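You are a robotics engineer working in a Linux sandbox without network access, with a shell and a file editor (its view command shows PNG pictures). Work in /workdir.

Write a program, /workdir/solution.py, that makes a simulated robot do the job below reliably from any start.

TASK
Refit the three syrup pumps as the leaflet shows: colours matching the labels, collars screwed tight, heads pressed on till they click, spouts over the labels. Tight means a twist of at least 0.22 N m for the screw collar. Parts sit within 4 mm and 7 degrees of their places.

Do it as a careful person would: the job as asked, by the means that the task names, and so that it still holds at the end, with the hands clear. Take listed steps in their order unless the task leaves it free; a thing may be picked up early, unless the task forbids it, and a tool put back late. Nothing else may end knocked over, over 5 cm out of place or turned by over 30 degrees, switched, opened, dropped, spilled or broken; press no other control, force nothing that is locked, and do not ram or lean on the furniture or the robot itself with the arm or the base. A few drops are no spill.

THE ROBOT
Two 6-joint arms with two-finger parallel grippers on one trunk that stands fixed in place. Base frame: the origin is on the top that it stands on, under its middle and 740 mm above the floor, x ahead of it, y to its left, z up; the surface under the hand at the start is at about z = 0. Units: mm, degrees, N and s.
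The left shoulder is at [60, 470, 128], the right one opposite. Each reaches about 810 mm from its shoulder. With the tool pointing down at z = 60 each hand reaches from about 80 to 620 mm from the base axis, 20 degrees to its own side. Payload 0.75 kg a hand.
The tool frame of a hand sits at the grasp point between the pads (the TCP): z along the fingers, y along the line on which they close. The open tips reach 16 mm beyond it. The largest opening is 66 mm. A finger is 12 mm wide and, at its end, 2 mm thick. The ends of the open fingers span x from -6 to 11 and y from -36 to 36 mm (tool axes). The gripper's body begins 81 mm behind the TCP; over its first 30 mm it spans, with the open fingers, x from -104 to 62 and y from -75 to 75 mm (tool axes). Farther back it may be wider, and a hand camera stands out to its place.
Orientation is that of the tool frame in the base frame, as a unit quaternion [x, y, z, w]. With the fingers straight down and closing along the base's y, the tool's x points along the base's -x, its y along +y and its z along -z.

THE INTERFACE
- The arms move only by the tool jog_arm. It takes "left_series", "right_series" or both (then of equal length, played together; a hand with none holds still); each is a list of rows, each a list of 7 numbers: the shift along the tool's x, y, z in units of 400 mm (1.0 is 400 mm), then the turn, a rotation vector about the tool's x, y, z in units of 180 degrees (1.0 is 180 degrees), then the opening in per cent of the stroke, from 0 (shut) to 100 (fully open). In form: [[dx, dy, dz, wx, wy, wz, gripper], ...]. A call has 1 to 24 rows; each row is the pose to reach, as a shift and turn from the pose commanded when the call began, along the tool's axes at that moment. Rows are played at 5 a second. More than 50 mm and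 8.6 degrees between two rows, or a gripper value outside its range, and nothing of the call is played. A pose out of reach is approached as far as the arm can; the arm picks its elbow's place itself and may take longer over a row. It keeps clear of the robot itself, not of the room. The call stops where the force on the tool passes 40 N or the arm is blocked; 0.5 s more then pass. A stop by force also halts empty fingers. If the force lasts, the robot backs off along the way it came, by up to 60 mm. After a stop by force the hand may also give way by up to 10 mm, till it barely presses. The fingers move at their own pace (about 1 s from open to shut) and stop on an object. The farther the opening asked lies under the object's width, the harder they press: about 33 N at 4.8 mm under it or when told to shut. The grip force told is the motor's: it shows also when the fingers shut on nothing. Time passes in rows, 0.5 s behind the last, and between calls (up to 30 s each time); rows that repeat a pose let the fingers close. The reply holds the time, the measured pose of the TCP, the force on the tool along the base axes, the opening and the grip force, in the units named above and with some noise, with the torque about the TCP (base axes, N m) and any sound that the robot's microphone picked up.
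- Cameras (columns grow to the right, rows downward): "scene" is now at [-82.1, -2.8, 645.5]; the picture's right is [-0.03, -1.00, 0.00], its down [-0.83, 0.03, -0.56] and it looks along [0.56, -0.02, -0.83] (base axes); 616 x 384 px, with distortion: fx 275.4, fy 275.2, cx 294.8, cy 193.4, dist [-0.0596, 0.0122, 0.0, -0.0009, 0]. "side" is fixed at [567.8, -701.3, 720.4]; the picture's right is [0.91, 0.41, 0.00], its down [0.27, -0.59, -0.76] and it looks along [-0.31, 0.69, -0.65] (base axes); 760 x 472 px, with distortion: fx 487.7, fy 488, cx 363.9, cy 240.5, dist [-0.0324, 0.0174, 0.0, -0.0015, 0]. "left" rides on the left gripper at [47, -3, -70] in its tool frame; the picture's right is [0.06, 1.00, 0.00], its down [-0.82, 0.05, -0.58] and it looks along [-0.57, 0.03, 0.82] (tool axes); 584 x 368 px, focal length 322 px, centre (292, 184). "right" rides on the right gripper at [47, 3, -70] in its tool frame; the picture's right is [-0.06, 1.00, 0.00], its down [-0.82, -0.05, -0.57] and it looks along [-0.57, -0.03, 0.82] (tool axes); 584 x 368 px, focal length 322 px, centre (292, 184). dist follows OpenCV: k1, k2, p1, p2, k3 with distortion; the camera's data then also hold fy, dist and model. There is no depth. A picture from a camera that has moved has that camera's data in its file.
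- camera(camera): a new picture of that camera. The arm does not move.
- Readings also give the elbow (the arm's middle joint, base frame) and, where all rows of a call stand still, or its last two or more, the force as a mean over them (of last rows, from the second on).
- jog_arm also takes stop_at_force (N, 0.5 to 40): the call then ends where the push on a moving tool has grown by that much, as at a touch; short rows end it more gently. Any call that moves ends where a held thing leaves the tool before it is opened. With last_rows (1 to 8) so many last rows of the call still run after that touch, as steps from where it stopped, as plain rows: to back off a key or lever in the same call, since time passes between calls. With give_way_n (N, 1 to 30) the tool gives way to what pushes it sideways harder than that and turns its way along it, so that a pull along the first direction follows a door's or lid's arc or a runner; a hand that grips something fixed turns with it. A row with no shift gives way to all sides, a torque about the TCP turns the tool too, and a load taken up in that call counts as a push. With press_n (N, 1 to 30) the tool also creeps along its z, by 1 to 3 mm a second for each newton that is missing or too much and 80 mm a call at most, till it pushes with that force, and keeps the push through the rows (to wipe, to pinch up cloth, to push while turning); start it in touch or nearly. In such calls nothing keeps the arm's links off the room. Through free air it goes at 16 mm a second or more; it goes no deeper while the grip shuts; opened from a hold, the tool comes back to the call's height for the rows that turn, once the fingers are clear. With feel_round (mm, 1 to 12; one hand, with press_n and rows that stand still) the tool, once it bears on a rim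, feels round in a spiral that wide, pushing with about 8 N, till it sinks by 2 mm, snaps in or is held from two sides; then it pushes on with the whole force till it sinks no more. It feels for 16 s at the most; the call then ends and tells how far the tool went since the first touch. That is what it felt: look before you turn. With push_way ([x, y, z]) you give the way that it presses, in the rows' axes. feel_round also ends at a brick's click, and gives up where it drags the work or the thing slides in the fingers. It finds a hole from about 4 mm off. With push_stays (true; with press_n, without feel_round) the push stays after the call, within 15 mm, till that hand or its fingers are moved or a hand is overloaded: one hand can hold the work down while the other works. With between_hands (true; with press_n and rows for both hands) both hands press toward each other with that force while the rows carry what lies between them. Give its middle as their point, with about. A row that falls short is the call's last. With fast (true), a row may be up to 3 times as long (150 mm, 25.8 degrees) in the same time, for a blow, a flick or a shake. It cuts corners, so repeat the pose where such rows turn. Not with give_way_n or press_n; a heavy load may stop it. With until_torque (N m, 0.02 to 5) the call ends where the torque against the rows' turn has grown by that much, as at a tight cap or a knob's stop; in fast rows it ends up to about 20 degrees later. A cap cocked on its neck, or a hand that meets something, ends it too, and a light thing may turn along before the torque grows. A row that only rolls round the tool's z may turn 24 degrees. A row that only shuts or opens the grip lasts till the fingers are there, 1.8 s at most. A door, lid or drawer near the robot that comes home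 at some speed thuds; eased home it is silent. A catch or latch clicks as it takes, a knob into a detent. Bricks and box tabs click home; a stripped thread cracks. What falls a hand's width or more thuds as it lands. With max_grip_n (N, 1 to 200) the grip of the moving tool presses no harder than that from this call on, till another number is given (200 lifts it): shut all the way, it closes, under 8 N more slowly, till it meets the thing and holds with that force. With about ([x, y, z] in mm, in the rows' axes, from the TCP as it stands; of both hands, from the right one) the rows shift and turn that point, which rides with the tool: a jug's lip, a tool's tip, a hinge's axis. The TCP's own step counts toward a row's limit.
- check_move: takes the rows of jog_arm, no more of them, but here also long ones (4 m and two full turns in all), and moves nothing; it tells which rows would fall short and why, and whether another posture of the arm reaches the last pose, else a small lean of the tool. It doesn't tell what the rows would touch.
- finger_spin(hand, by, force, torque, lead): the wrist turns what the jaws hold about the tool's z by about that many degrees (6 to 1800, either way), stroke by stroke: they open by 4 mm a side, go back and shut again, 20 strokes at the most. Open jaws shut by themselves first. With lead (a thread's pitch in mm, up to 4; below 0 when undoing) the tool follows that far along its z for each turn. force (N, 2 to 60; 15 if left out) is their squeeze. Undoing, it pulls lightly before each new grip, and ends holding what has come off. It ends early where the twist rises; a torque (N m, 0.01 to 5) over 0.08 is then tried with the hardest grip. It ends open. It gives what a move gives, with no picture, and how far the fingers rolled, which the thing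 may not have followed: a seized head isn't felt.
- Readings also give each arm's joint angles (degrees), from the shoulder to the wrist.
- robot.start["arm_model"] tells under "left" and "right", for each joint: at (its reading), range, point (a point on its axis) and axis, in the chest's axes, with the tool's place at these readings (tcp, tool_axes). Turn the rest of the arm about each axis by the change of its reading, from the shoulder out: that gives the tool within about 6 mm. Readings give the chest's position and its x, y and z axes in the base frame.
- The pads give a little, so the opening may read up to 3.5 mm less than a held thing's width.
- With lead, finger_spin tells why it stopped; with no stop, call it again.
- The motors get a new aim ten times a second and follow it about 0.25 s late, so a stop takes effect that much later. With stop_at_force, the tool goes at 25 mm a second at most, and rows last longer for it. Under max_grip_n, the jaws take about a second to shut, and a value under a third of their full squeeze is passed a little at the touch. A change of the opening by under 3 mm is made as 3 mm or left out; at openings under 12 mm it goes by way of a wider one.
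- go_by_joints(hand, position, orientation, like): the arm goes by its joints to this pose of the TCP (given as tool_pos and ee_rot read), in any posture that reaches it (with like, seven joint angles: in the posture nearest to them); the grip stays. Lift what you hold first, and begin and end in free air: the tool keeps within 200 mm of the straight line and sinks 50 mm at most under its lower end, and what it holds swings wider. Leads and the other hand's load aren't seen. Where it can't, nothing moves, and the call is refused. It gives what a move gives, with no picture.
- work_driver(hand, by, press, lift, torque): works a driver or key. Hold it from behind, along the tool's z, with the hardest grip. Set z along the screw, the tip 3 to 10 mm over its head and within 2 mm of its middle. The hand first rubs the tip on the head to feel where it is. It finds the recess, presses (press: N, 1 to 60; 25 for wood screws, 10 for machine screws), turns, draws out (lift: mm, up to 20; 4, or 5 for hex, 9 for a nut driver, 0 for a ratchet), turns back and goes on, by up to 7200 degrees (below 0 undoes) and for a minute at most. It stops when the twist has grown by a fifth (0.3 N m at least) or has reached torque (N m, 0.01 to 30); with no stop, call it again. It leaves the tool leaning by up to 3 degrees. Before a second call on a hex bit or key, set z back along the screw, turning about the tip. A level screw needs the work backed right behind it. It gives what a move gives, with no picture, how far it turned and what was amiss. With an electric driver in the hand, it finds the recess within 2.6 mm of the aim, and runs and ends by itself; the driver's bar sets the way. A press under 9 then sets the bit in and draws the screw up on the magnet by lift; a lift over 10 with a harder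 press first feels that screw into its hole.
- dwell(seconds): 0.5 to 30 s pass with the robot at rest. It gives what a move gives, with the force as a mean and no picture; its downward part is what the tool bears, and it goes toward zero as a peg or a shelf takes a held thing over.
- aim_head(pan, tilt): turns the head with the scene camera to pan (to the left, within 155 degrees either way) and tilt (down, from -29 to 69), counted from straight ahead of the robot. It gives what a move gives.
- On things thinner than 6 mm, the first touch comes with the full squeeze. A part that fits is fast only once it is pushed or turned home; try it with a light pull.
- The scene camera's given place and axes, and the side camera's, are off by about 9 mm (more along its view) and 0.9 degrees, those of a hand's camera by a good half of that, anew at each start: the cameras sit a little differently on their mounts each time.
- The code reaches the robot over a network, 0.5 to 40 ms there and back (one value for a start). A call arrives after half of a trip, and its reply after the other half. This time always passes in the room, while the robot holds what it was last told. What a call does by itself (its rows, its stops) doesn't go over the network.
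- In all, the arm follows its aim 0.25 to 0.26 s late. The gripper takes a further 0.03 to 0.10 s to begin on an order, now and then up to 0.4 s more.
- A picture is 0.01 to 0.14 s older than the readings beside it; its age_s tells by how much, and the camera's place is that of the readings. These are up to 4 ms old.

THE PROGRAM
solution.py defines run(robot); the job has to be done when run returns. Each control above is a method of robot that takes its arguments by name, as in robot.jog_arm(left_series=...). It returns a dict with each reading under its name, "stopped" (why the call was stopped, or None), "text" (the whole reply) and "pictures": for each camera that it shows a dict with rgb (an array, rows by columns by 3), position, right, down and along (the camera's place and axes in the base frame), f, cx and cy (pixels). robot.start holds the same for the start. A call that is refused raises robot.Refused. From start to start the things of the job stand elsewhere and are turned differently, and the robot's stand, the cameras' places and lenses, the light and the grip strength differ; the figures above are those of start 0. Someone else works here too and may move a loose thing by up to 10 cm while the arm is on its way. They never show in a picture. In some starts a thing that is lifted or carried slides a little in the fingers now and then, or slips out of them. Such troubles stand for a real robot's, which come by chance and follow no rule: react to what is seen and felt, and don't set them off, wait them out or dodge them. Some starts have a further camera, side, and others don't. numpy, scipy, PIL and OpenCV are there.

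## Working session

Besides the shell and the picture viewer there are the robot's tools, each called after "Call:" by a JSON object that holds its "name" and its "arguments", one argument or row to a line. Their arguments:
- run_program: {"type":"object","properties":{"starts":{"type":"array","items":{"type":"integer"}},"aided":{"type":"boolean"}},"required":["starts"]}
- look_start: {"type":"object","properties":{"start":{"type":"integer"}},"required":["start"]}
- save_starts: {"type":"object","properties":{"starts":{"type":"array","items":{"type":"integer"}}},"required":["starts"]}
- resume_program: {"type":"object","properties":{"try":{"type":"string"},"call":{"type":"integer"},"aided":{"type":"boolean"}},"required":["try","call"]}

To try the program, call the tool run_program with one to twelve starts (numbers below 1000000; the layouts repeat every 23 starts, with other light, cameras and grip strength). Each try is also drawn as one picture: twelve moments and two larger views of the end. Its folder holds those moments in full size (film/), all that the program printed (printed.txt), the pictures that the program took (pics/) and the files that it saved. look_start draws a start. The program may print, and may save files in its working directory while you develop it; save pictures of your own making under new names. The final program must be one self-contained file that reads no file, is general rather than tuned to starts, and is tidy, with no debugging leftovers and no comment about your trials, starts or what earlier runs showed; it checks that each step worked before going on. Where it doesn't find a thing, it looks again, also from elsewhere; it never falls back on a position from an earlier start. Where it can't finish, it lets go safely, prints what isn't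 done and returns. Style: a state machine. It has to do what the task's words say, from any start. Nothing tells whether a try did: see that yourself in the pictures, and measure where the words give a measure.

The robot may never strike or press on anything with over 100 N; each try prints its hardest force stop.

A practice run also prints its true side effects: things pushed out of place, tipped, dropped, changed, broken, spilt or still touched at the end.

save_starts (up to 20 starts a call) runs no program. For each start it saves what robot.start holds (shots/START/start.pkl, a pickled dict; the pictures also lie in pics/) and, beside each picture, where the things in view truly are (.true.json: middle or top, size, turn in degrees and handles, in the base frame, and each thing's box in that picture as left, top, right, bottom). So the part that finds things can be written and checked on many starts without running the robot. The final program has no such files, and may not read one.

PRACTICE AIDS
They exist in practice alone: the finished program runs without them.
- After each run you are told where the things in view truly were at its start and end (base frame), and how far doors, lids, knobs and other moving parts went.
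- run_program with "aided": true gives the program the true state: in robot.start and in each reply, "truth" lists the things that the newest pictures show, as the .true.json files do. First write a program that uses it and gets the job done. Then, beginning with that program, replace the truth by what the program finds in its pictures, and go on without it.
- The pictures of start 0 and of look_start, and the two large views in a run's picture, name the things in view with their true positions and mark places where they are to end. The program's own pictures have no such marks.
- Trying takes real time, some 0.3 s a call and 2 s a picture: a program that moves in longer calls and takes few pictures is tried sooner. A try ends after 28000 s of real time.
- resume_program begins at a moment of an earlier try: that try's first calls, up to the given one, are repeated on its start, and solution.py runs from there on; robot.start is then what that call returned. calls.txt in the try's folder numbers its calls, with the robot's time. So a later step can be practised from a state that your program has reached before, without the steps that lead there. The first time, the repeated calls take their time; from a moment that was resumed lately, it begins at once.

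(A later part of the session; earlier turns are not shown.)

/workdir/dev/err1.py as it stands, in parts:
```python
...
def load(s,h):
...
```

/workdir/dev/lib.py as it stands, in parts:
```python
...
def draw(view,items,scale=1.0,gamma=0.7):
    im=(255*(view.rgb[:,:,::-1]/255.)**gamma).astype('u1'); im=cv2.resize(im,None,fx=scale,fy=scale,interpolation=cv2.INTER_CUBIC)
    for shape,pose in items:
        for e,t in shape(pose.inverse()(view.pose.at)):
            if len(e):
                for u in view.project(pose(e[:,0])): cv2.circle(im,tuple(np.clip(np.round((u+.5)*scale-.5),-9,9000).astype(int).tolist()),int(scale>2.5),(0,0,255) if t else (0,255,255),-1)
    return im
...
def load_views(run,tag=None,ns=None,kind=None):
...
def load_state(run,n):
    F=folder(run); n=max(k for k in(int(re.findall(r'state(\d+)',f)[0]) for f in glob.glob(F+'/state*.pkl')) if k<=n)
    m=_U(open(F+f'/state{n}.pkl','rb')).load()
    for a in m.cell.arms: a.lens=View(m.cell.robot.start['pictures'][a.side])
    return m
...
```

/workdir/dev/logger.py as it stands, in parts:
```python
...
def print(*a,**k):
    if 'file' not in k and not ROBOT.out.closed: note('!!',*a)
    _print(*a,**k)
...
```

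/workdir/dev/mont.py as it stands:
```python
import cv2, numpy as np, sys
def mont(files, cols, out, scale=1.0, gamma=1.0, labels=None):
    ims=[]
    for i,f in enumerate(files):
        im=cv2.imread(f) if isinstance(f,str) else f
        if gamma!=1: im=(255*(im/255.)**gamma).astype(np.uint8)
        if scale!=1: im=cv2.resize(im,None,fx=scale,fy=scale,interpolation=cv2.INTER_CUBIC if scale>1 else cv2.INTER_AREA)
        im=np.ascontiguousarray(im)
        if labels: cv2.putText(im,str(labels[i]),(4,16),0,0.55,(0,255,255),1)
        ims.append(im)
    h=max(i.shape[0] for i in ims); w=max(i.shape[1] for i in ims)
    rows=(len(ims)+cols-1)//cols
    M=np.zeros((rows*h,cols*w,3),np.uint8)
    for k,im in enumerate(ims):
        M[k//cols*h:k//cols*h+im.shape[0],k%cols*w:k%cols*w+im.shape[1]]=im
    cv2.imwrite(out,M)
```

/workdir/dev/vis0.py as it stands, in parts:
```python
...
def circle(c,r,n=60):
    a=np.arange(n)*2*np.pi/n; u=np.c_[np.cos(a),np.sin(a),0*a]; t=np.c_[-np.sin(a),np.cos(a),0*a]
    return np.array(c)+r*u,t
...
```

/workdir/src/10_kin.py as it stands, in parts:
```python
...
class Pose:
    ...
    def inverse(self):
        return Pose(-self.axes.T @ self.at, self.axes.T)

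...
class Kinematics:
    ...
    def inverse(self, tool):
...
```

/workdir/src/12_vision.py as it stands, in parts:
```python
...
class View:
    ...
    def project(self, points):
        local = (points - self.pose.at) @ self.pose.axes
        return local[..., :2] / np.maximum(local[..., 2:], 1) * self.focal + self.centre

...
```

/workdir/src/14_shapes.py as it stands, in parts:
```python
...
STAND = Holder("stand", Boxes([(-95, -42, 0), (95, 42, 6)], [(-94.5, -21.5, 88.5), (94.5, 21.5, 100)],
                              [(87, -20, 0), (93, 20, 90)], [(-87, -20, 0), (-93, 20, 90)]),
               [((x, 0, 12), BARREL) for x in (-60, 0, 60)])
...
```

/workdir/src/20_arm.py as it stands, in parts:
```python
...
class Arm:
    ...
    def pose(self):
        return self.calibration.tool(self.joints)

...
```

```bash
cd /workdir && cat dev/nt; for r in 69 77; do echo "=== $r"; grep -n "got tight" runs/028_start$r/notes.txt; done; n=$(grep -n "got tight" runs/028_start69/notes.txt | cut -d: -f1); sed -n "$((n-75)),$((n+50))p" runs/028_start69/notes.txt | cut -c1-170
```

```text
#!/bin/bash
# nt RUN FROM TO [extra filter]
awk -v a=$2 -v b=$3 '$1>=a && $1<=b' /workdir/runs/$1/notes.txt | grep -v "== \(grasp\|carry\|insert\|release\|check\|approach\|choose\)${4:+\\|$4}" | cut -c1-${W:-140}
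=== 69
293:305 !! check: the collar has got tight before it is down
=== 77
497:509 !! check: the collar has got tight before it is down
226 == pick
227 gripped 8.70 [-1.2 -5.6  0.1]
228 == carry
231 held 0.77 [-0.4  0.   0.1] [-0.1 -0.3  0.1]
231 station 97 0.92 [ 0.3 -0.8  0.1  0.   0.  -0.2]
231 guide 0.85 158 0.87 [-0.3 -0.1 -0.2]
231 == insert
233 mouth [-0.4  0.8  7.6] [-0.3 -0.1 -0. ]
234 in -2 [0.9 1.6 0.5] [-0.7 -1.4  4.6] None
234 == release
236 == check
237 station 103 0.79 [-0.7  0.6 -0.3  0.   0.   0.2]
237 mouth seen 0.73 48.73
237 on pump 0.87
237 sits [ 0.  -1.   0.5  0.   0.   0. ]
237 == choose collar orange
237 plan collar orange [ 218.3 -184.8   -0.3] 2.32 right [ 0.   0.  30.5] [ 0.2  0.4 -0.9] None
237 == approach
239 sighted 0.69 0.73 [ 0.7  1.7 -0.7  0.   0.   0. ]
241 second 0.72 [-0.6  0.4  0.1  0.   0.   0.7]
242 == pick
243 gripped 29.30 [ 0.6 -1.4  4.6]
244 == carry
246 held 0.55 [-0.2  0.   0.4] [-0.2 -0.2  0.1]
246 station 56 0.85 [0.2 1.1 0.1 0.  0.  0.1]
246 guide 0.78 152 0.83 [0.7 0.2 0.7]
246 == insert
248 mouth [ 0.5 -0.1  6.4] [0.7 0.2 0. ]
249 in -2 [-0.3  0.   0.8] [-0.3 -3.3  7.9] None
249 == release
251 == check
252 station 47 0.77 [ 0.1 -0.9  0.4  0.   0.   0. ]
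252 mouth seen 0.02 41.95
252 on pump 0.57
252 sits [1.  1.  8.9 0.  0.  0. ]
252 == screw
256 station 76 0.80 [-0.1 -0.  -0.3  0.   0.  -0.1]
259 stroke 0.00 40.30 [ -0.1   0.4 117.4] [-1.1  1.2  3.3]
260 turned 7.10 [0.9 0.  2.2] 0.05 None
261 turned 162.90 [0.5 0.5 1.2] 0.06 None
266 stroke 325.50 40.70 [ -0.1  -0.1 117.5] [ 0.2 -1.6  3.5]
267 turned 6.90 [-1.   0.1  1.7] 0.08 None
268 turned 163.10 [ 0.1 -2.5  2.9] 0.05 None
274 stroke 651.20 40.70 [  0.2  -1.3 119.9] [-1.8  3.9 -0.1]
275 turned 7.10 [-2.8  6.9  1.1] 0.07 None
276 turned 162.90 [-1.9  3.   0.8] 0.06 None
281 stroke 976.90 40.70 [  0.3  -1.4 119.9] [-3.1  4.5 -0.2]
282 >> stopped in row 16 (left hand): the torque grew by the amount asked; the commanded pose is now the measured one
282 turned -57.00 [0.3 0.  0.2] -0.10 stopped in row 16 (left hand): the torque grew by the amount asked; the commanded pose is now the measured one
283 creep -56.50 0.12
284 creep -55.10 0.17
285 creep -53.80 0.25
286 creep -52.90 0.24
287 creep -52.50 0.30
288 creep -51.60 0.21
289 creep -50.80 0.26
290 creep -50.10 0.26
291 creep -49.60 0.27
292 creep -48.20 0.30
293 creep -47.50 0.27
294 creep -46.60 0.33
295 creep -46.40 0.33
296 creep -45.40 0.38
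297 creep -45.20 0.29
298 creep -44.20 0.43
299 >> stopped in row 3 (left hand): the torque grew by the amount asked; the commanded pose is now the measured one
299 turned -36.90 [1.2 0.9 1.6] -0.48 stopped in row 3 (left hand): the torque grew by the amount asked; the commanded pose is now the measured one
300 creep -37.10 0.04
301 creep -36.70 0.63
302 creep -36.40 0.46
304 == check
305 station 142 0.90 [ 0.4  0.   0.   0.   0.  -0. ]
305 mouth seen 0.08 18.59
305 on pump 0.54
305 sits [-1.   1.   6.1  0.   0.   0. ]
305 !! check: the collar has got tight before it is down
305 == recover
307 == check
308 station 144 0.89 [-0.3  0.1 -0.2  0.   0.   0. ]
308 mouth seen 0.10 18.44
308 on pump 0.59
308 sits [0.  0.  1.2 0.  0.  0. ]
308 == screw
311 station 88 0.90 [-0.1 -0.1  0.1  0.   0.  -0. ]
314 stroke 0.00 40.30 [  0.1   0.8 118.4] [0.1 1.3 7.4]
315 >> stopped in row 2 (left hand): the torque grew by the amount asked; the commanded pose is now the measured one
315 turned -160.10 [0.3 0.9 0. ] -0.57 stopped in row 2 (left hand): the torque grew by the amount asked; the commanded pose is now the measured one
316 creep -160.40 0.11
317 creep -159.80 0.66
318 creep -159.50 0.49
320 == check
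321 station 85 0.91 [ 0.6 -0.1  0.1  0.   0.   0.2]
321 mouth seen 0.14 16.93
321 on pump 0.63
321 sits [ 0.  1. -3.  0.  0.  0.]
321 == choose collar green
321 plan collar green [ 189.  -304.2   -0.3] 2.11 right [ 0.   0.  30.5] [-0.1  0.1 -1. ] None
321 == approach
325 sighted 0.68 0.79 [ 0.2  1.3 -0.2  0.   0.   0. ]
327 second 0.81 [-0.1  0.3 -0.3  0.   0.  -0. ]
328 == pick
329 gripped 28.90 [0.2 0.  2.5]
330 == carry
332 held 0.51 [-0.3  0.3  1. ] [-0.5  0.5  0.1]
332 station 77 0.84 [-0.   1.3  0.2  0.   0.  -0.8]
332 guide 0.66 149 0.80 [0.6 0.2 0.4]
332 == insert
336 mouth [-0.6  0.3  7.6] [0.6 0.2 0. ]
337 in -2 [-1.4 -0.5 -0.4] [-0.9 -2.   4.5] None
337 == release
339 == check
340 station 94 0.80 [-0.7 -1.2 -0.2  0.   0.   0.5]
340 mouth seen 0.11 23.56
340 on pump 0.54
340 sits [ 0.   0.  10.3  0.   0.   0. ]
340 == screw
343 station 109 0.83 [-0.   0.2 -0.   0.   0.   0. ]
346 stroke 0.00 40.70 [ -0.3  -0.1 119.8] [ 0.7  2.6 -0.7]
347 turned 6.70 [-0.4  2.4  0.2] 0.13 None
348 turned 163.40 [0.9 4.7 0.5] 0.08 None
353 stroke 326.10 40.70 [ -1.   -1.1 119.2] [3.  3.4 1.2]
354 turned 6.90 [4.3 6.6 0.3] 0.08 None
355 turned 163.10 [2.8 1.7 0.6] 0.04 None
361 stroke 652.20 40.70 [  0.8   0.9 118.9] [1.1 4.3 0. ]
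362 turned 6.70 [-0.1 -0.2 -0.3] 0.08 None
363 turned 162.90 [ 0.2  4.1 -0.8] 0.07 None
```

```bash
cd /workdir && grep -l -i "crack" runs/*/notes.txt | head; grep -h ">> heard" runs/02[3-8]*/notes.txt | sed 's/^[0-9]* //' | sort | uniq -c | sort -rn | head -20; grep -h " creep " runs/02[3-8]*/notes.txt | awk '{print $4}' | sort -rn | head -12 | tr '\n' ' '; echo; grep -h " turned " runs/02[3-8]*/notes.txt | sed 's/.*\] //' | awk '{print $1}' | sort -n | head -12 | tr '\n' ' '; echo; grep -h "!!" runs/02[3-8]*/notes.txt | sed 's/^[0-9]* //' | sort | uniq -c | sort -rn | head -50
```

```text
    165 >> heard: snap
     14 >> heard: thud
0.67 0.66 0.64 0.64 0.63 0.63 0.63 0.63 0.62 0.60 0.60 0.60 
-0.58 -0.57 -0.55 -0.54 -0.54 -0.52 -0.52 -0.52 -0.51 -0.51 -0.51 -0.50 
     55 !! All three pumps are refitted.
     14 !! approach: the spring isn't where it was
     12 !! pick: the stand has come up with the barrel
     12 !! carry: the left hand lost its load
     12 !! approach: the collar isn't where it was
     11 !! carry: the station has been moved
      7 !! search: the left arm has no free way
      7 !! approach: the right arm didn't get there: out of reach
      5 !! search: no spring is to be seen
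      5 !! approach: the green head needs another grasp
      4 !! carry: the right hand lost its load
      4 !! carry: the orange head has been pushed askew in the fingers
      3 !! screw: the collar doesn't get tight
      3 !! choose: no grasp for the spring
      3 !! check: the collar has got tight before it is down
      3 !! Not done: spring (pink pump), orange plunger (orange pump), green plunger (green pump), pink plunger (pink pump), collar (orange pump), collar (green pump), collar (pink pump), orange head (orange pump), green head (green pump), pink head (pink pump)
      2 !! present: the left hand lost its load
      2 !! pick: the right hand lost its load
      2 !! pick: the left hand lost its load
      2 !! look_at: the right arm didn't get there: out of reach
      2 !! insert: the spring doesn't go in
      2 !! carry: the green head can't be brought to its place in this grasp
      2 !! approach: the spring has moved
      2 !! approach: the orange head isn't where it was
      2 !! approach: the left arm has no free way
      2 !! approach: the green head isn't where it was
      2 !! approach: the collar needs another grasp
      2 !! approach: the collar has moved
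      2 !! Not done: orange head (orange pump), green head (green pump), pink head (pink pump)
      1 !! prepare: the right arm didn't get there: stopped in row 14 (right hand): the arm was blocked; the commanded pose is now the measured one
      1 !! pick: the fingers haven't caught the collar
      1 !! look_at: the right arm has no free way
      1 !! insert: the right arm can't reach along a line
      1 !! insert: the right arm can't reach
      1 !! insert: the orange plunger doesn't go in
      1 !! insert: the left arm can't reach along a line
      1 !! insert: the left arm can't reach
      1 !! insert: the green head has been pushed askew in the fingers
      1 !! insert: the barrel isn't between the fingers
      1 !! finish: the left arm has no free way
      1 !! check: the spring isn't on the pink pump
      1 !! check: the spring isn't on the orange pump
      1 !! check: the spring isn't on the green pump
      1 !! carry: the pink plunger can't be brought to its place in this grasp
      1 !! carry: the orange head can't be brought to its place in this grasp
      1 !! carry: the left arm has no free way
      1 !! carry: the collar has been pushed askew in the fingers
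      1 !! calls 760 real 1541 cpu 306
      1 !! calls 728 real 1424 cpu 410
      1 !! calls 700 real 1397 cpu 429
```

```bash
cd /workdir && n=$(grep -n "can't reach" runs/028_start71/notes.txt | head -1 | cut -d: -f1); sed -n "$((n-25)),$((n+50))p" runs/028_start71/notes.txt | cut -c1-170; echo ======; n=$(grep -n "out of reach" runs/028_start77/notes.txt | head -1 | cut -d: -f1); sed -n "$((n-25)),$((n+20))p" runs/028_start77/notes.txt | cut -c1-220
```

```text
444 guide 0.74 81 0.88 [0.1 0.1 0. ]
444 == insert
448 mouth [1.1 1.9 6.6] [0.1 0.1 0. ]
449 in [ 0.7 -0.8  1.8] [0.1 4.4 4.1] None
450 >> heard: snap
451 pressed 15 True [-0.4 -0.5 -7.5] 26.90
453 == release
455 == check
456 station 24 0.60 [0.4 3.7 0.1 0.  0.  0.4]
456 spout 0.91
456 head 0.72
456 sits [-0.1  0.3 -0.3 -0.4 -0.6  0.3]
456 == choose green head green
456 plan green head green [ 317.2 -210.    -0.4] 1.20 right [ 0.  0. 20.] [-0.1 -0.1 -1. ] None
456 == approach
458 spout 0.78
458 sighted 0.85 0.82 [-0.1  0.7  0.6  0.   0.   1.5]
460 second 0.85 [-0.2 -0.4  0.4  0.   0.   0.1]
461 == pick
462 gripped 27.30 [-0.5  0.   4.9]
463 == carry
465 held 0.53 [-3.9 -0.3  0.5] [ -0.1 -12.9  -0.5]
465 station 91 0.94 [-0.2 -0.  -0.   0.   0.   0.2]
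465 guide 0.83 86 0.93 [ 0.2  0.2 -0.1]
465 == insert
465 !! insert: the right arm can't reach
465 == recover
466 == carry
466 !! carry: the green head can't be brought to its place in this grasp
466 == recover
467 == set_down
469 held 0.52 [ 0.1  0.2 -0. ] [-0.   0.2 -0.5]
475 located green head [(np.float64(0.83), 7), (np.float64(0.4), 83), (np.float64(0.4), 86), (np.float64(0.82), 156)]
480 located green head [(np.float64(0.38), 7), (np.float64(0.23), 94), (np.float64(0.24), 66), (np.float64(0.4), 156)]
484 located green head [(np.float64(0.28), 10), (np.float64(0.13), 89), (np.float64(0.14), 72), (np.float64(0.26), 156)]
484 inspected [ 82.4 -92.9   0. ] 0.28
484 == choose green head green
484 == search
486 see stand 0.87 0.98 [386.2 195.   -0.1] -58.56
486 see board 0.88 0.99 [211.6 298.1   0.1] -81.96
486 spout 0.52
486 see pink head 0.78 0.91 [ 415.1 -255.6    0.2] 171.06
488 see board 0.49 0.60 [215.5 299.   -0.4] -84.36
488 hints green head [(np.float64(0.82), array([  -1., -143.,    0.])), (np.float64(0.2), array([ -20., -144.,    0.]))]
490 located green head [(np.float64(0.84), 13), (np.float64(0.44), 107), (np.float64(0.27), 78), (np.float64(0.72), 166)]
492 located green head [(np.float64(0.83), 0), (np.float64(0.43), 67), (np.float64(0.46), 71), (np.float64(0.51), 165)]
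494 located green head [(np.float64(0.81), 0), (np.float64(0.33), 77), (np.float64(0.42), 71), (np.float64(0.53), 169)]
494 inspected [  -0.6 -143.     0. ] 0.81
494 == choose green head green
494 plan green head green [  -0.6 -143.     1.7] 1.51 right [ 0.  0. 20.] [-0.1 -0.1 -1. ] None
494 == approach
494 stray [  -0.6 -143.    13.7] 0.28 truth ([4.0, -158.0, 12.0], 0)
497 sighted 0.81 0.80 [-0.4 -0.9 -0.7 -1.6  0.1  0.5]
499 second 0.78 [-0.2  0.3 -0.5  0.2  0.1  0.2]
502 == pick
503 gripped 26.90 [1.2 0.3 3.5]
504 == carry
507 held 0.68 [-0.4 -0.4 -0.5] [ 0.7 -0.  -0. ]
507 station 92 0.93 [ 0.2  0.1 -0.   0.   0.   0. ]
507 guide 0.82 81 0.88 [ 0.2  0.2 -0.1]
507 == insert
509 mouth [-0.2  0.5  6.7] [ 0.2  0.2 -0. ]
510 in [-0.8  0.5  1.4] [1.3 3.3 2.4] None
511 >> heard: snap
512 pressed 15 True [-1.  -1.2 -7.8] 26.90
514 == release
516 == check
518 station 149 0.84 [-0.2 -0.2 -0.2  0.   0.  -0.1]
518 spout 0.83
518 head 0.67
518 sits [-0.2 -0.4  0.3 -1.2 -0.3  0. ]
518 == choose pink head pink
518 plan pink head pink [ 415.1 -255.6    0.2] 9.03 right [ 0.  0. 20.] [-0.3 -0.  -1. ] None
518 == approach
520 spout 0.67
520 sighted 0.80 0.79 [0.8 0.3 0.8 0.  0.  0.7]
======
394 turned 163.50 [-1.3  4.1  0.4] 0.08 None
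398 stroke 652.30 40.30 [ -0.2   0.2 119.9] [ 2.3 -3.8  0. ]
399 turned 6.20 [ 3.2 -7.   0.3] 0.06 None
400 turned 162.90 [ 1.9 -5.8  0. ] 0.06 None
405 stroke 978.20 40.00 [  0.1  -0.7 119.2] [ 1.7 -3.1 -0.6]
406 >> stopped in row 17 (left hand): the torque grew by the amount asked; the commanded pose is now the measured one
406 turned -51.30 [ 0.   0.5 -0.3] -0.26 stopped in row 17 (left hand): the torque grew by the amount asked; the commanded pose is now the measured one
407 creep -51.40 0.08
408 creep -50.60 0.29
409 creep -49.90 0.33
410 creep -49.20 0.35
411 creep -48.20 0.41
412 creep -48.00 0.30
413 creep -47.40 0.46
414 creep -47.20 0.53
416 == check
417 station 134 0.89 [-0.6 -0.   0.2  0.   0.  -0.2]
417 mouth seen 0.05 17.92
417 on pump 0.44
417 sits [0.  0.  1.2 0.  0.  0. ]
417 == choose collar green
417 plan collar green [ 180.9 -415.3   -0.2] 14.31 right [ 0.   0.  30.5] [-0.2 -0.4 -0.9] None
417 == approach
421 sighted 0.52 0.58 [-1.5 -2.3 -0.   0.   0.   0. ]
423 second 0.53 [-0.2 -0.8 -0.3  0.   0.   0.1]
424 >> right hand out of reach, approached as far as the arm can: row 1 (row 1: the arm would meet the robot's body; short by 3.0 mm and 0.0 degrees)
424 !! approach: the right arm didn't get there: out of reach
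424 == recover
427 == choose collar green
427 plan collar green [ 179.3 -418.1   -0.3] 18.22 right [ 0.   0.  30.5] [-0.4  0.1 -0.9] None
427 == approach
431 sighted 0.57 0.60 [-0.6  0.8 -0.   0.   0.   1.2]
433 second 0.58 [-0.6  0.3 -0.6  0.   0.  -3. ]
434 == pick
435 gripped 29.30 [ 1.1 -0.1  6.1]
436 == carry
439 held 0.56 [ 5.7 -0.7 -3.1] [ 0.4 13.5 -0.7]
439 station 62 0.95 [ 0.2 -0.   0.1  0.   0.   0.1]
439 guide 0.76 144 0.78 [-0.2 -0.   0. ]
439 == insert
443 mouth [-0.7  1.5 11.2] [-0.2 -0.   0. ]
444 in -2 [-0.2  5.2  8.8] [-1.  -1.9  7.5] None
444 == release
446 == check
447 station 69 0.66 [-0.6 -0.6  0.4  0.   0.  -0.2]
447 mouth seen 0.09 56.86
```

```bash
cd /workdir && n=$(grep -n "come up" runs/028_start73/notes.txt | head -1 | cut -d: -f1); sed -n "$((n-14)),$((n+50))p" runs/028_start73/notes.txt | cut -c1-170; for r in runs/02[3-8]*; do grep -B2 "come up" $r/notes.txt | grep "holder\|gripped" | sed "s|^|$r |"; done; sed -n 1,60p dev/lib.py
```

```text
86 == release
88 == check
89 station 125 0.91 [ 0.4 -0.   0.4  0.   0.   0. ]
89 mouth seen 0.70 20.90
89 sits [0.  0.  0.5 0.  0.  0. ]
89 == choose barrel green
89 plan barrel green [334.4 396.2  12. ] 1.78 left [  0.    0.  100.5] [ 0.   0.1 -1. ] None
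89 == approach
91 holder stand 40 0.74 [-0.   0.3  0.2]
91 sighted 0.85 0.74 [-1.  -3.1  2.2  0.   0.  -1.5]
93 second 0.73 [-0.1 -0.6  0.1  0.   0.  -0. ]
95 == pick
96 gripped 21.10 [ 1.4 -0.9 -0.4]
99 holder stand 28 0.47 [-3.8 -0.3  0.1]
101 !! pick: the stand has come up with the barrel
101 == recover
104 == choose barrel green
104 plan barrel green [333.3 392.7  14.4] 1.19 left [  0.    0.  100.5] [ 0.   0.1 -1. ] None
104 == approach
106 holder stand 38 0.64 [-1.   0.2  0.3]
106 sighted 0.84 0.75 [-1.4  1.1  0.3  0.   0.  -0. ]
108 second 0.74 [0.1 0.2 0.3 0.  0.  0. ]
109 == pick
110 gripped 21.10 [0.1 0.3 3.6]
113 holder stand 25 0.43 [-4.2  3.7  0.1]
115 !! pick: the stand has come up with the barrel
115 == recover
118 == choose barrel green
118 plan barrel green [331.9 393.9  15.2] 1.01 left [  0.    0.  100.5] [ 0.   0.1 -1. ] None
118 == approach
120 holder stand 38 0.66 [-1.3  3.1  0.2]
120 sighted 0.80 0.70 [-0.9  2.  -0.4  0.   0.   0. ]
122 second 0.74 [-0.  -0.1  0.4  0.   0.  -0. ]
123 == pick
124 gripped 20.80 [-0.1 -0.7  5.2]
127 holder stand 29 0.54 [-0.1  0.6  0.1]
128 == carry
130 held 0.55 [-0.1 -0.2  2.3] [0.  0.3 0.1]
130 station 98 0.95 [-0.3  0.   0.1  0.   0.  -0.2]
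130 guide 0.77 123 0.87 [-0.  -0.1 -0.2]
130 == insert
134 mouth [ 0.9 -0.3  7.1] [-0.  -0.1 -0. ]
135 in 81 [-0.5  0.2 80.1] [ 1.5 -3.7  0.5] None
136 in -2 [ 0.9 -1.   1. ] [0.5 0.5 8.1] None
136 == release
138 == check
139 station 113 0.92 [ 0.2  0.1 -0.1  0.   0.   0.3]
139 mouth seen 0.58 25.71
139 sits [0.  0.  1.9 0.  0.  0. ]
139 == choose barrel pink
139 plan barrel pink [345.4 336.2  12. ] 3.93 left [  0.    0.  100.5] [ 0.2  0.4 -0.9] None
139 == approach
141 holder stand 37 0.88 [-0.1  0.4 -0.2]
141 sighted 0.80 0.87 [-3.   1.6  0.8  0.   0.   0. ]
143 second 0.77 [-0.1 -0.1  0.5  0.   0.  -0. ]
144 == pick
145 gripped 21.40 [-0.1  0.5  2.7]
148 holder stand 31 0.89 [ 0.1  0.1 -0.1]
149 == carry
151 held 0.57 [2.  0.1 0.1] [0.2 1.6 0.6]
151 station 79 0.87 [ 0.2  1.1  0.9  0.   0.  -0.2]
151 guide 0.85 110 0.77 [-0.  -0.3 -0.4]
151 == insert
155 mouth [1.6 1.8 7. ] [-0.  -0.3 -0. ]
156 in 81 [ 0.9 -0.7 83. ] [ 1.  -4.7  0.8] None
runs/023_start29 114 gripped 20.90 [-1.   0.9  5. ]
runs/023_start29 116 holder stand 1 0.05 [-1. -3.  0.]
runs/024_start31 74 gripped 21.20 [ 1.5 -1.1  0.4]
runs/024_start31 76 holder stand 15 0.28 [ 2.1 -4.4  0.5]
runs/024_start34 95 gripped 21.40 [-2.   0.4  3.2]
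runs/024_start34 97 holder stand 12 0.46 [-0.9  0.4 -0.1]
runs/024_start38 75 gripped 20.80 [-0.7  0.4  3.9]
runs/024_start38 77 holder stand 5 0.14 [3.2 1.  0. ]
runs/024_start43 94 gripped 20.90 [-0.7 -0.4  4.6]
runs/024_start43 96 holder stand 6 0.16 [1.4 2.4 0. ]
runs/025_start48 94 gripped 20.80 [-1.2  0.6  3.2]
runs/025_start48 97 holder stand 14 0.48 [-3.4  6.8 -0. ]
runs/027_start58 73 gripped 20.90 [-0.7  0.9  2.7]
runs/027_start58 76 holder stand 14 0.36 [-0.9 -2.8 -0. ]
runs/027_start61 75 gripped 20.90 [ 0.6 -2.7  5.3]
runs/027_start61 78 holder stand 19 0.49 [ 0.6  2.1 -0.2]
runs/027_start61 89 gripped 20.90 [ 1.7 -0.9  5. ]
runs/027_start61 92 holder stand 17 0.42 [ 0.2 -2.4 -0.1]
runs/027_start61 105 gripped 20.90 [-0.1  0.9  4.2]
runs/027_start61 108 holder stand 17 0.44 [ 0.2 -2.7 -0.1]
runs/028_start73 96 gripped 21.10 [ 1.4 -0.9 -0.4]
runs/028_start73 99 holder stand 28 0.47 [-3.8 -0.3  0.1]
runs/028_start73 110 gripped 21.10 [0.1 0.3 3.6]
runs/028_start73 113 holder stand 25 0.43 [-4.2  3.7  0.1]
import glob,pickle,json,sys,time,os,re
for _f in sorted(glob.glob('/workdir/src/*.py')): exec(open(_f).read())
from mont import mont
np.set_printoptions(precision=2,suppress=True,linewidth=200)
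def note(*a): print(*['%.2f'%x if isinstance(x,(float,np.floating)) else x for x in a])
def enter(*a): pass
def held_log(*a): pass
KINDS={k.name:k for k in (BARREL,SPRING,COLLAR,*PLUNGERS.values(),*HEADS.values())}
def draw(view,items,scale=1.0,gamma=0.7):
    im=(255*(view.rgb[:,:,::-1]/255.)**gamma).astype('u1'); im=cv2.resize(im,None,fx=scale,fy=scale,interpolation=cv2.INTER_CUBIC)
    for shape,pose in items:
        for e,t in shape(pose.inverse()(view.pose.at)):
            if len(e):
                for u in view.project(pose(e[:,0])): cv2.circle(im,tuple(np.clip(np.round((u+.5)*scale-.5),-9,9000).astype(int).tolist()),int(scale>2.5),(0,0,255) if t else (0,255,255),-1)
    return im
def crop(im,view,p,scale,w=150,h=None):
    h=h or w; u=((view.project(np.array(p,float))+.5)*scale).astype(int)
    im=cv2.copyMakeBorder(im,h,h,w,w,cv2.BORDER_CONSTANT); u=np.clip(u,0,[im.shape[1]-2*w,im.shape[0]-2*h])
    return im[u[1]:u[1]+2*h,u[0]:u[0]+2*w]
def folder(run):
    run=str(run); return sorted(glob.glob('/workdir/runs/'+(run if '_' in run else '%03d_*'%int(run))))[0]
def load_views(run,tag=None,ns=None,kind=None):
    out=[]; F=folder(run)
    files=sorted(glob.glob(F+'/pics/*.png'),key=lambda f:int(os.path.basename(f).split('_')[0]))
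    files=files[len(files)-sum(e[1]=='camera' for e in pickle.load(open(F+'/log.pkl','rb'))):]
    for d in pickle.load(open(F+'/views.pkl','rb')):
        if tag is not None and d['tag'] not in tag.split(): continue
        if ns is not None and d['n'] not in ns: continue
        if kind is not None and not (d['job'] and kind in d['job'][0]): continue
        f=files[d['pic']-1]; assert d['side'] in f
        at,ax=d['pose']; v=View(dict(rgb=cv2.imread(f)[:,:,::-1],position=at,right=ax[:,0],down=ax[:,1],along=ax[:,2],f=d['focal'][0],cx=d['centre'][0]+.5,cy=d['centre'][1]+.5))
        v.gap=d['gap']; v.n=d['n']; v.tag=d['tag']; v.side=d['side']; v.job=d['job']; v.kind=KINDS[d['job'][0]] if d['job'] else None; v.run=os.path.basename(F)
        for k in('tool','held','station','thing'): setattr(v,k,d[k] and Pose(*d[k]))
        for sg in(1,-1): v.hide(v.tool((FINGER_HULL+[0,v.gap/2,0])*[1,sg,1]))
        out.append(v)
    return out
def seat_of(v,h): return v.station*Pose(NECKS[v.job[1]]+h*UP,rot_z(np.pi))
def plot(x,ys,lo,hi,title='',w=250,h=160,xt=5,yt=.2):
    im=np.full((h,w,3),255,'u1'); X=lambda v:((v-x[0])/(x[-1]-x[0])*(w-1)).astype(int); Y=lambda v:((hi-np.array(v))/(hi-lo)*(h-1)).astype(int)
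    for t in np.arange(np.ceil(x[0]/xt)*xt,x[-1],xt): im[:,X(t)]=120 if abs(t)<1e-6 else 225
    for t in np.arange(np.ceil(lo/yt)*yt,hi,yt): im[min(Y(t),h-1)]=120 if abs(t)<1e-6 else 225
    for y,c in zip(ys,[(200,0,0),(0,0,220),(0,150,0),(0,150,200),(150,0,150)]*9): cv2.polylines(im,[np.c_[X(x),Y(y)].astype(np.int32)],False,c)
    cv2.putText(im,title,(3,13),0,.45,(0,0,0)); im[-1]=im[:,-1]=0
    return im
def load_log(run): return {e[0]:e for e in pickle.load(open(folder(run)+'/log.pkl','rb'))}
class FakeRobot:
    class Refused(Exception): pass
    def __init__(s,k=0): s.start=pickle.load(open(f'/workdir/shots/{k}/start.pkl','rb'))
NAMED={}
for _k in(NECK,BARREL,SPRING,COLLAR,*PLUNGERS.values(),*HEADS.values()):
    NAMED[_k.name]=_k
    for _a in('shape','stored','seated'): NAMED[_k.name+'.'+_a]=getattr(_k,_a)
NAMED.update(stand=STAND,board=BOARD)
class _U(pickle.Unpickler):
    def persistent_load(s,p): return FakeRobot() if p=='ROBOT' else None if p=='NONE' else NAMED[p[2:]] if p[0]=='N' else globals()[p[2:]]
def load_state(run,n):
    F=folder(run); n=max(k for k in(int(re.findall(r'state(\d+)',f)[0]) for f in glob.glob(F+'/state*.pkl')) if k<=n)
    m=_U(open(F+f'/state{n}.pkl','rb')).load()
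    for a in m.cell.arms: a.lens=View(m.cell.robot.start['pictures'][a.side])
    return m
```

```bash
cd /workdir/dev && cat mont.py && cat > w1.py <<'E'
from lib import *
ims=[]
for run,ns in (('028_start73',(91,99,113,127,148)),('027_start61',(78,92,108)),('027_start58',(76,))):
    for v in load_views(run,ns=ns):
        m=load_state(run,v.n)
        im=draw(v,[(STAND.shape,m.stock.holders[STAND])],1.0)
        cv2.putText(im,f'{run} {v.n}',(5,20),0,.6,(0,255,0)); ims.append(im)
cv2.imwrite('m1.png',np.vstack([np.hstack(ims[k:k+3]) for k in (0,3,6)]))
E
python3 w1.py
```

```text
import cv2, numpy as np, sys
def mont(files, cols, out, scale=1.0, gamma=1.0, labels=None):
    ims=[]
    for i,f in enumerate(files):
        im=cv2.imread(f) if isinstance(f,str) else f
        if gamma!=1: im=(255*(im/255.)**gamma).astype(np.uint8)
        if scale!=1: im=cv2.resize(im,None,fx=scale,fy=scale,interpolation=cv2.INTER_CUBIC if scale>1 else cv2.INTER_AREA)
        im=np.ascontiguousarray(im)
        if labels: cv2.putText(im,str(labels[i]),(4,16),0,0.55,(0,255,255),1)
        ims.append(im)
    h=max(i.shape[0] for i in ims); w=max(i.shape[1] for i in ims)
    rows=(len(ims)+cols-1)//cols
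    M=np.zeros((rows*h,cols*w,3),np.uint8)
    for k,im in enumerate(ims):
        M[k//cols*h:k//cols*h+im.shape[0],k%cols*w:k%cols*w+im.shape[1]]=im
    cv2.imwrite(out,M)
```

View /workdir/dev/m1.png

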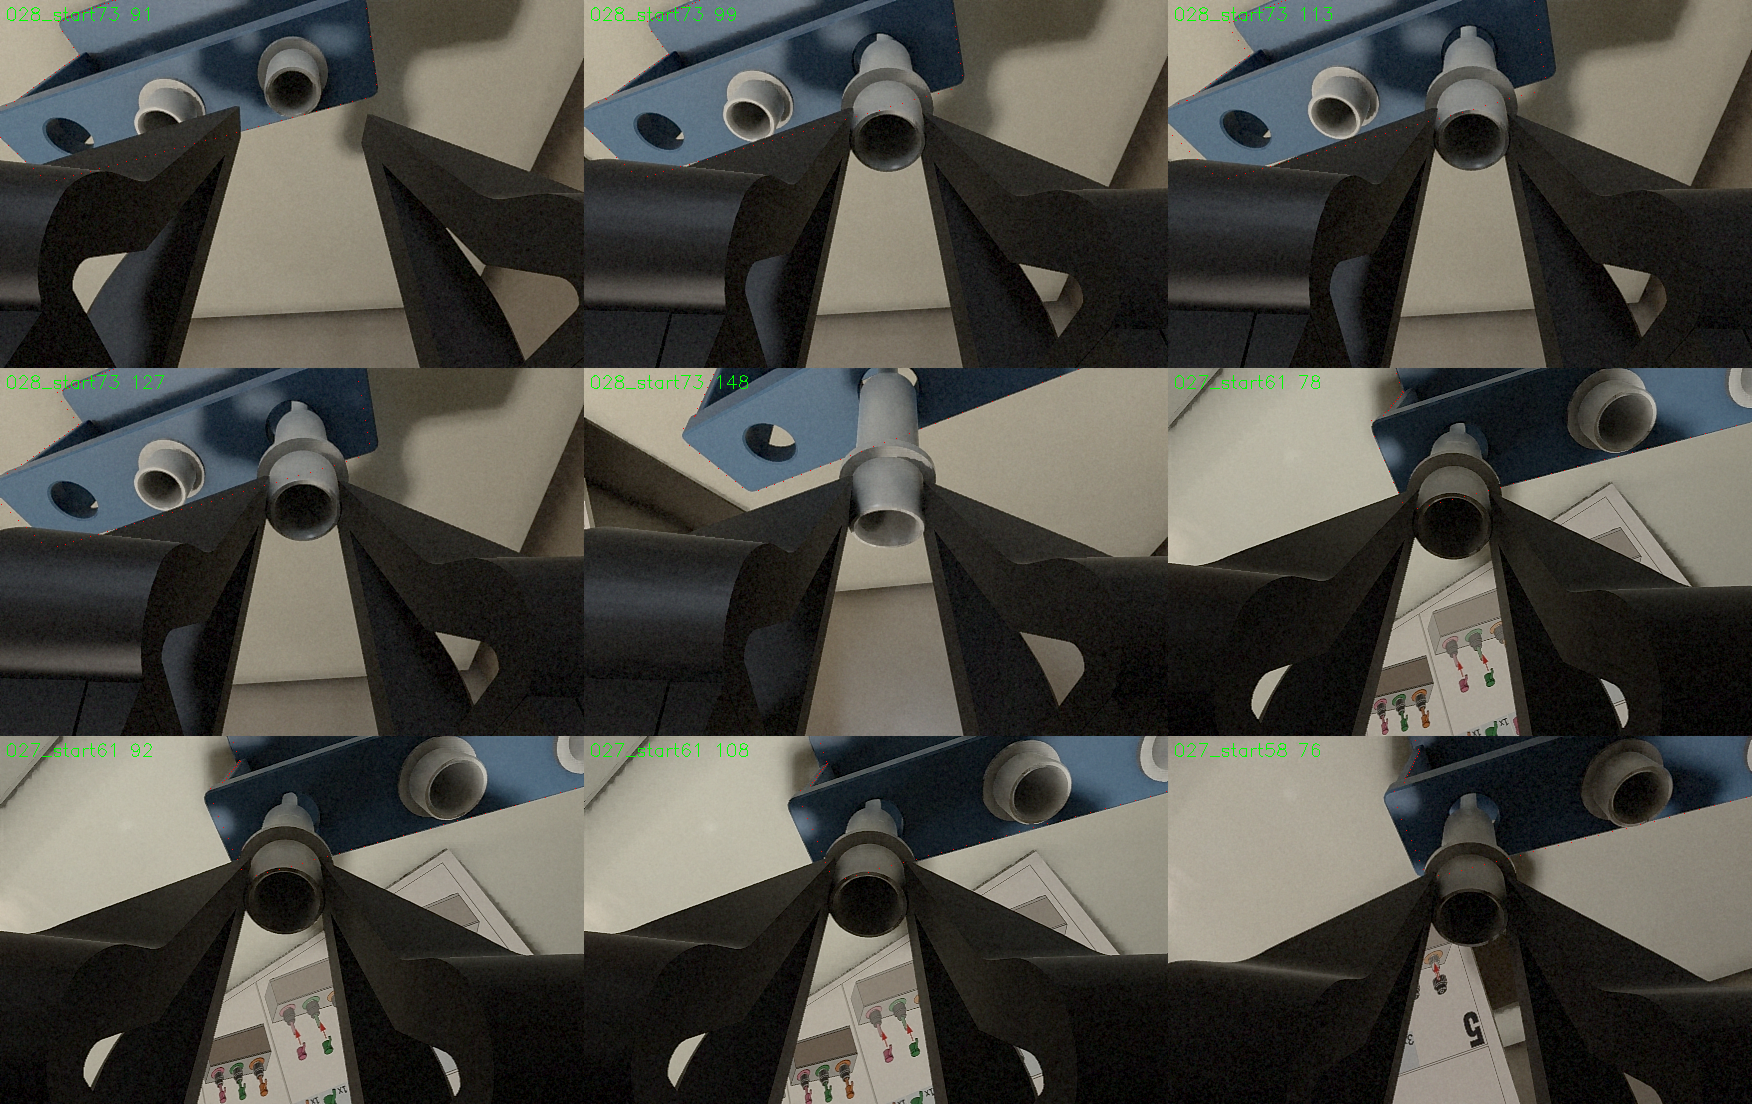

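```bash
cd /workdir/dev && cat > w1.py <<'E'
from lib import *
ims=[]
for run,ns in (('023_start29',(116,)),('024_start31',(76,)),('024_start34',(97,)),('024_start38',(77,)),('024_start43',(96,)),('025_start48',(97,))):
    for v in load_views(run,ns=ns):
        m=load_state(run,v.n)
        im=draw(v,[],1.0)
        for e,t in STAND.shape(m.stock.holders[STAND].inverse()(v.pose.at)):
            for u in v.project(m.stock.holders[STAND](e[:,0])): cv2.circle(im,tuple(np.clip(u,-9,9000).astype(int).tolist()),1,(0,0,255),-1)
        cv2.putText(im,f'{run} {v.n}',(5,20),0,.6,(0,255,0)); ims.append(im)
cv2.imwrite('m1.png',np.vstack([np.hstack(ims[k:k+3]) for k in (0,3)]))
E
python3 w1.py; cd ..; for r in runs/02[5-8]*; do grep -A1 "gripped 2[01]" $r/notes.txt | grep "holder" | awk '{print $5}'; done | sort -n | head -30 | tr '\n' ' '
```

```text
0.36 0.42 0.43 0.44 0.47 0.48 0.49 0.50 0.50 0.53 0.54 0.56 0.57 0.58 0.58 0.59 0.60 0.61 0.62 0.62 0.64 0.64 0.65 0.65 0.66 0.67 0.67 0.69 0.71 0.71 
```

View /workdir/dev/m1.png

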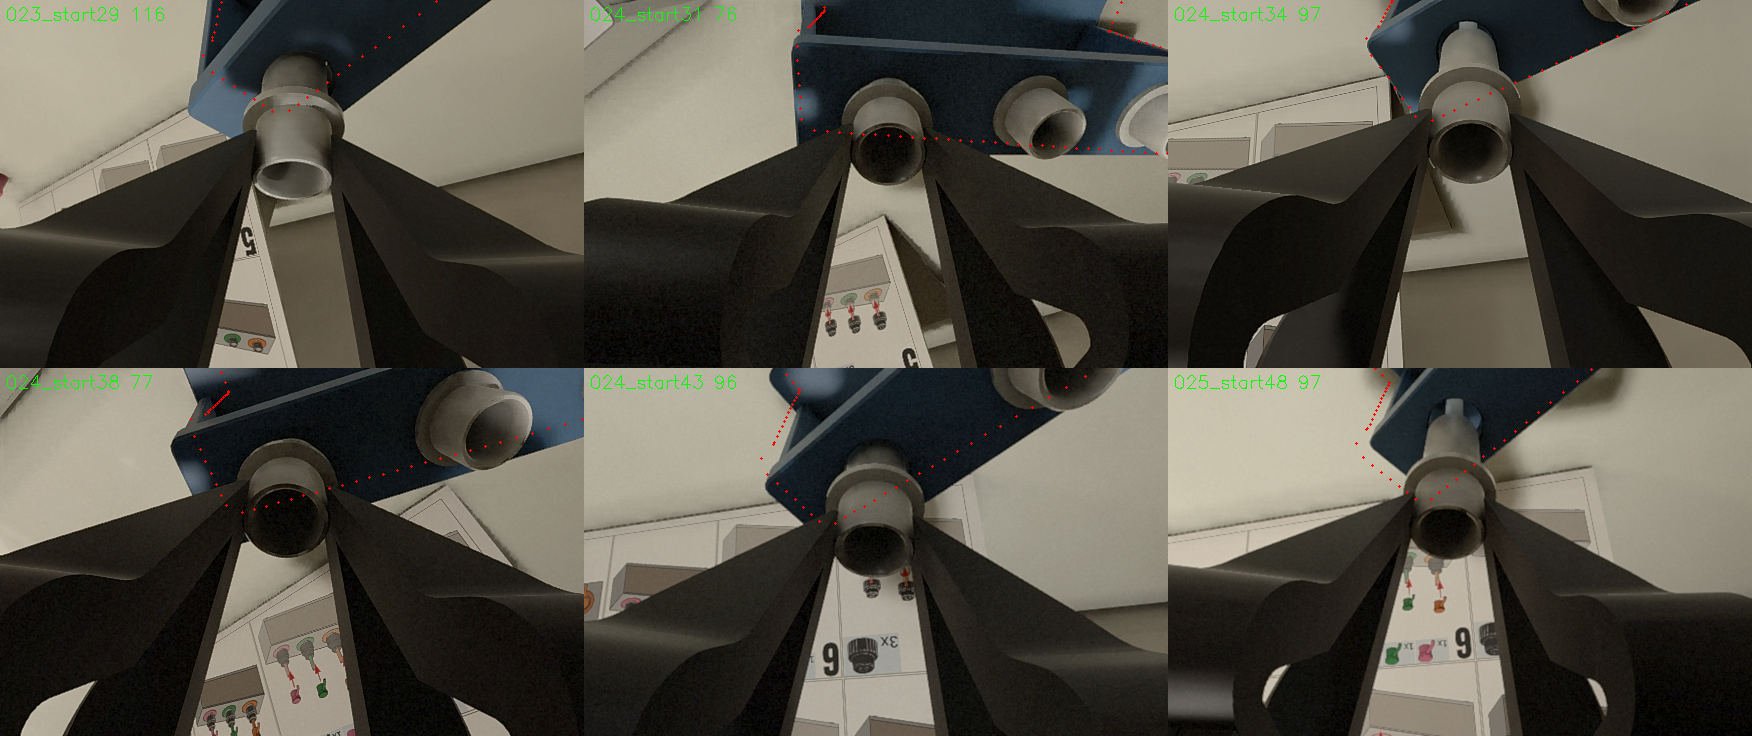

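```bash
cd /workdir && ls shots/22/pics; cat build.sh; cat dev/undef.py; ls runs | tail -40 | tr '\n' ' '
```

```text
000_left.json
000_left.png
000_left.true.json
000_right.json
000_right.png
000_right.true.json
000_scene.json
000_scene.png
000_scene.true.json
000_side.json
000_side.png
000_side.true.json
#!/bin/bash
cd /workdir; cat src/*.py "$@" > solution.py; python3 -m py_compile solution.py && rm -rf __pycache__
import ast,builtins,sys,symtable
src=open('/workdir/solution.py').read(); top=symtable.symtable(src,'s','exec'); G={s.get_name() for s in top.get_symbols() if s.is_assigned() or s.is_imported() or s.is_namespace()}|{'ROBOT'}
used=set()
def walk(t):
    for s in t.get_symbols():
        if s.is_referenced() and (s.is_global() or t is top):
            used.add(s.get_name())
            if s.get_name() not in G and not hasattr(builtins,s.get_name()): print('undefined',s.get_name(),t.get_name())
        if t.get_type()=='function' and s.is_assigned() and not s.is_referenced() and not s.get_name().startswith('_') and not any(s.get_name() in c.get_identifiers() for c in t.get_children()): print('unused local',s.get_name(),t.get_name())
    for c in t.get_children(): walk(c)
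walk(top); print('unused globals',G-used)
tree=ast.parse(src); stored={n.attr for n in ast.walk(tree) if isinstance(n,ast.Attribute) and isinstance(n.ctx,ast.Store)}|{n.name for c in ast.walk(tree) if isinstance(c,ast.ClassDef) for n in c.body if isinstance(n,ast.FunctionDef)}
loaded={n.attr for n in ast.walk(tree) if isinstance(n,ast.Attribute) and isinstance(n.ctx,ast.Load)}
print('attrs never read',{a for a in stored-loaded if a[:2]!='__'}); print('self attrs never set',{n.attr for n in ast.walk(tree) if isinstance(n,ast.Attribute) and isinstance(n.value,ast.Name) and n.value.id in('self','arm','cell','stock','thing','kind','grasp','view')}-stored)
024_start41 024_start42 024_start43 025_start43 025_start44 025_start45 025_start46 025_start47 025_start48 025_start49 025_start50 025_start51 025_start54 025_start66 025_start67 026_start45 027_start52 027_start53 027_start55 027_start56 027_start57 027_start58 027_start59 027_start60 027_start61 027_start62 027_start63 027_start68 028_start60 028_start64 028_start65 028_start69 028_start70 028_start71 028_start72 028_start73 028_start74 028_start75 028_start76 028_start77 
```

```bash
cd /workdir && ls runs/*start68 runs/*start68/film; python3 - <<'E'
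import json,glob
for k in (20,21,22):
    f=glob.glob(f'shots/{k}/pics/*scene*.true.json')[0]
    for t in json.load(open(f)):
        if 'station' in t['name'] or 'stand' in t['name'] or 'board' in t['name'] or 'leaf' in t['name']: print(k,t)
E
```

```text
runs/027_start68:
calls.txt
film
film.png
log.pkl
notes.txt
pics
printed.txt
solution.py
state107.pkl
state108.pkl
state130.pkl
state131.pkl
state136.pkl
state153.pkl
state154.pkl
state171.pkl
state172.pkl
state187.pkl
state192.pkl
state209.pkl
state210.pkl
state225.pkl
state226.pkl
state243.pkl
state244.pkl
state263.pkl
state264.pkl
state303.pkl
state304.pkl
state319.pkl
state320.pkl
state363.pkl
state364.pkl
state382.pkl
state383.pkl
state420.pkl
state421.pkl
state437.pkl
state460.pkl
state461.pkl
state480.pkl
state481.pkl
state502.pkl
state504.pkl
state64.pkl
state67.pkl
state85.pkl
state86.pkl
views.pkl

runs/027_start68/film:
00_0s.png
01_38s.png
02_76s.png
03_102s.png
04_157s.png
05_217s.png
06_274s.png
07_379s.png
08_525s.png
09_650s.png
10_764s.png
11_886s.pngTraceback (most recent call last):
  File "<stdin>", line 5, in <module>
TypeError: string indices must be integers, not 'str'
```

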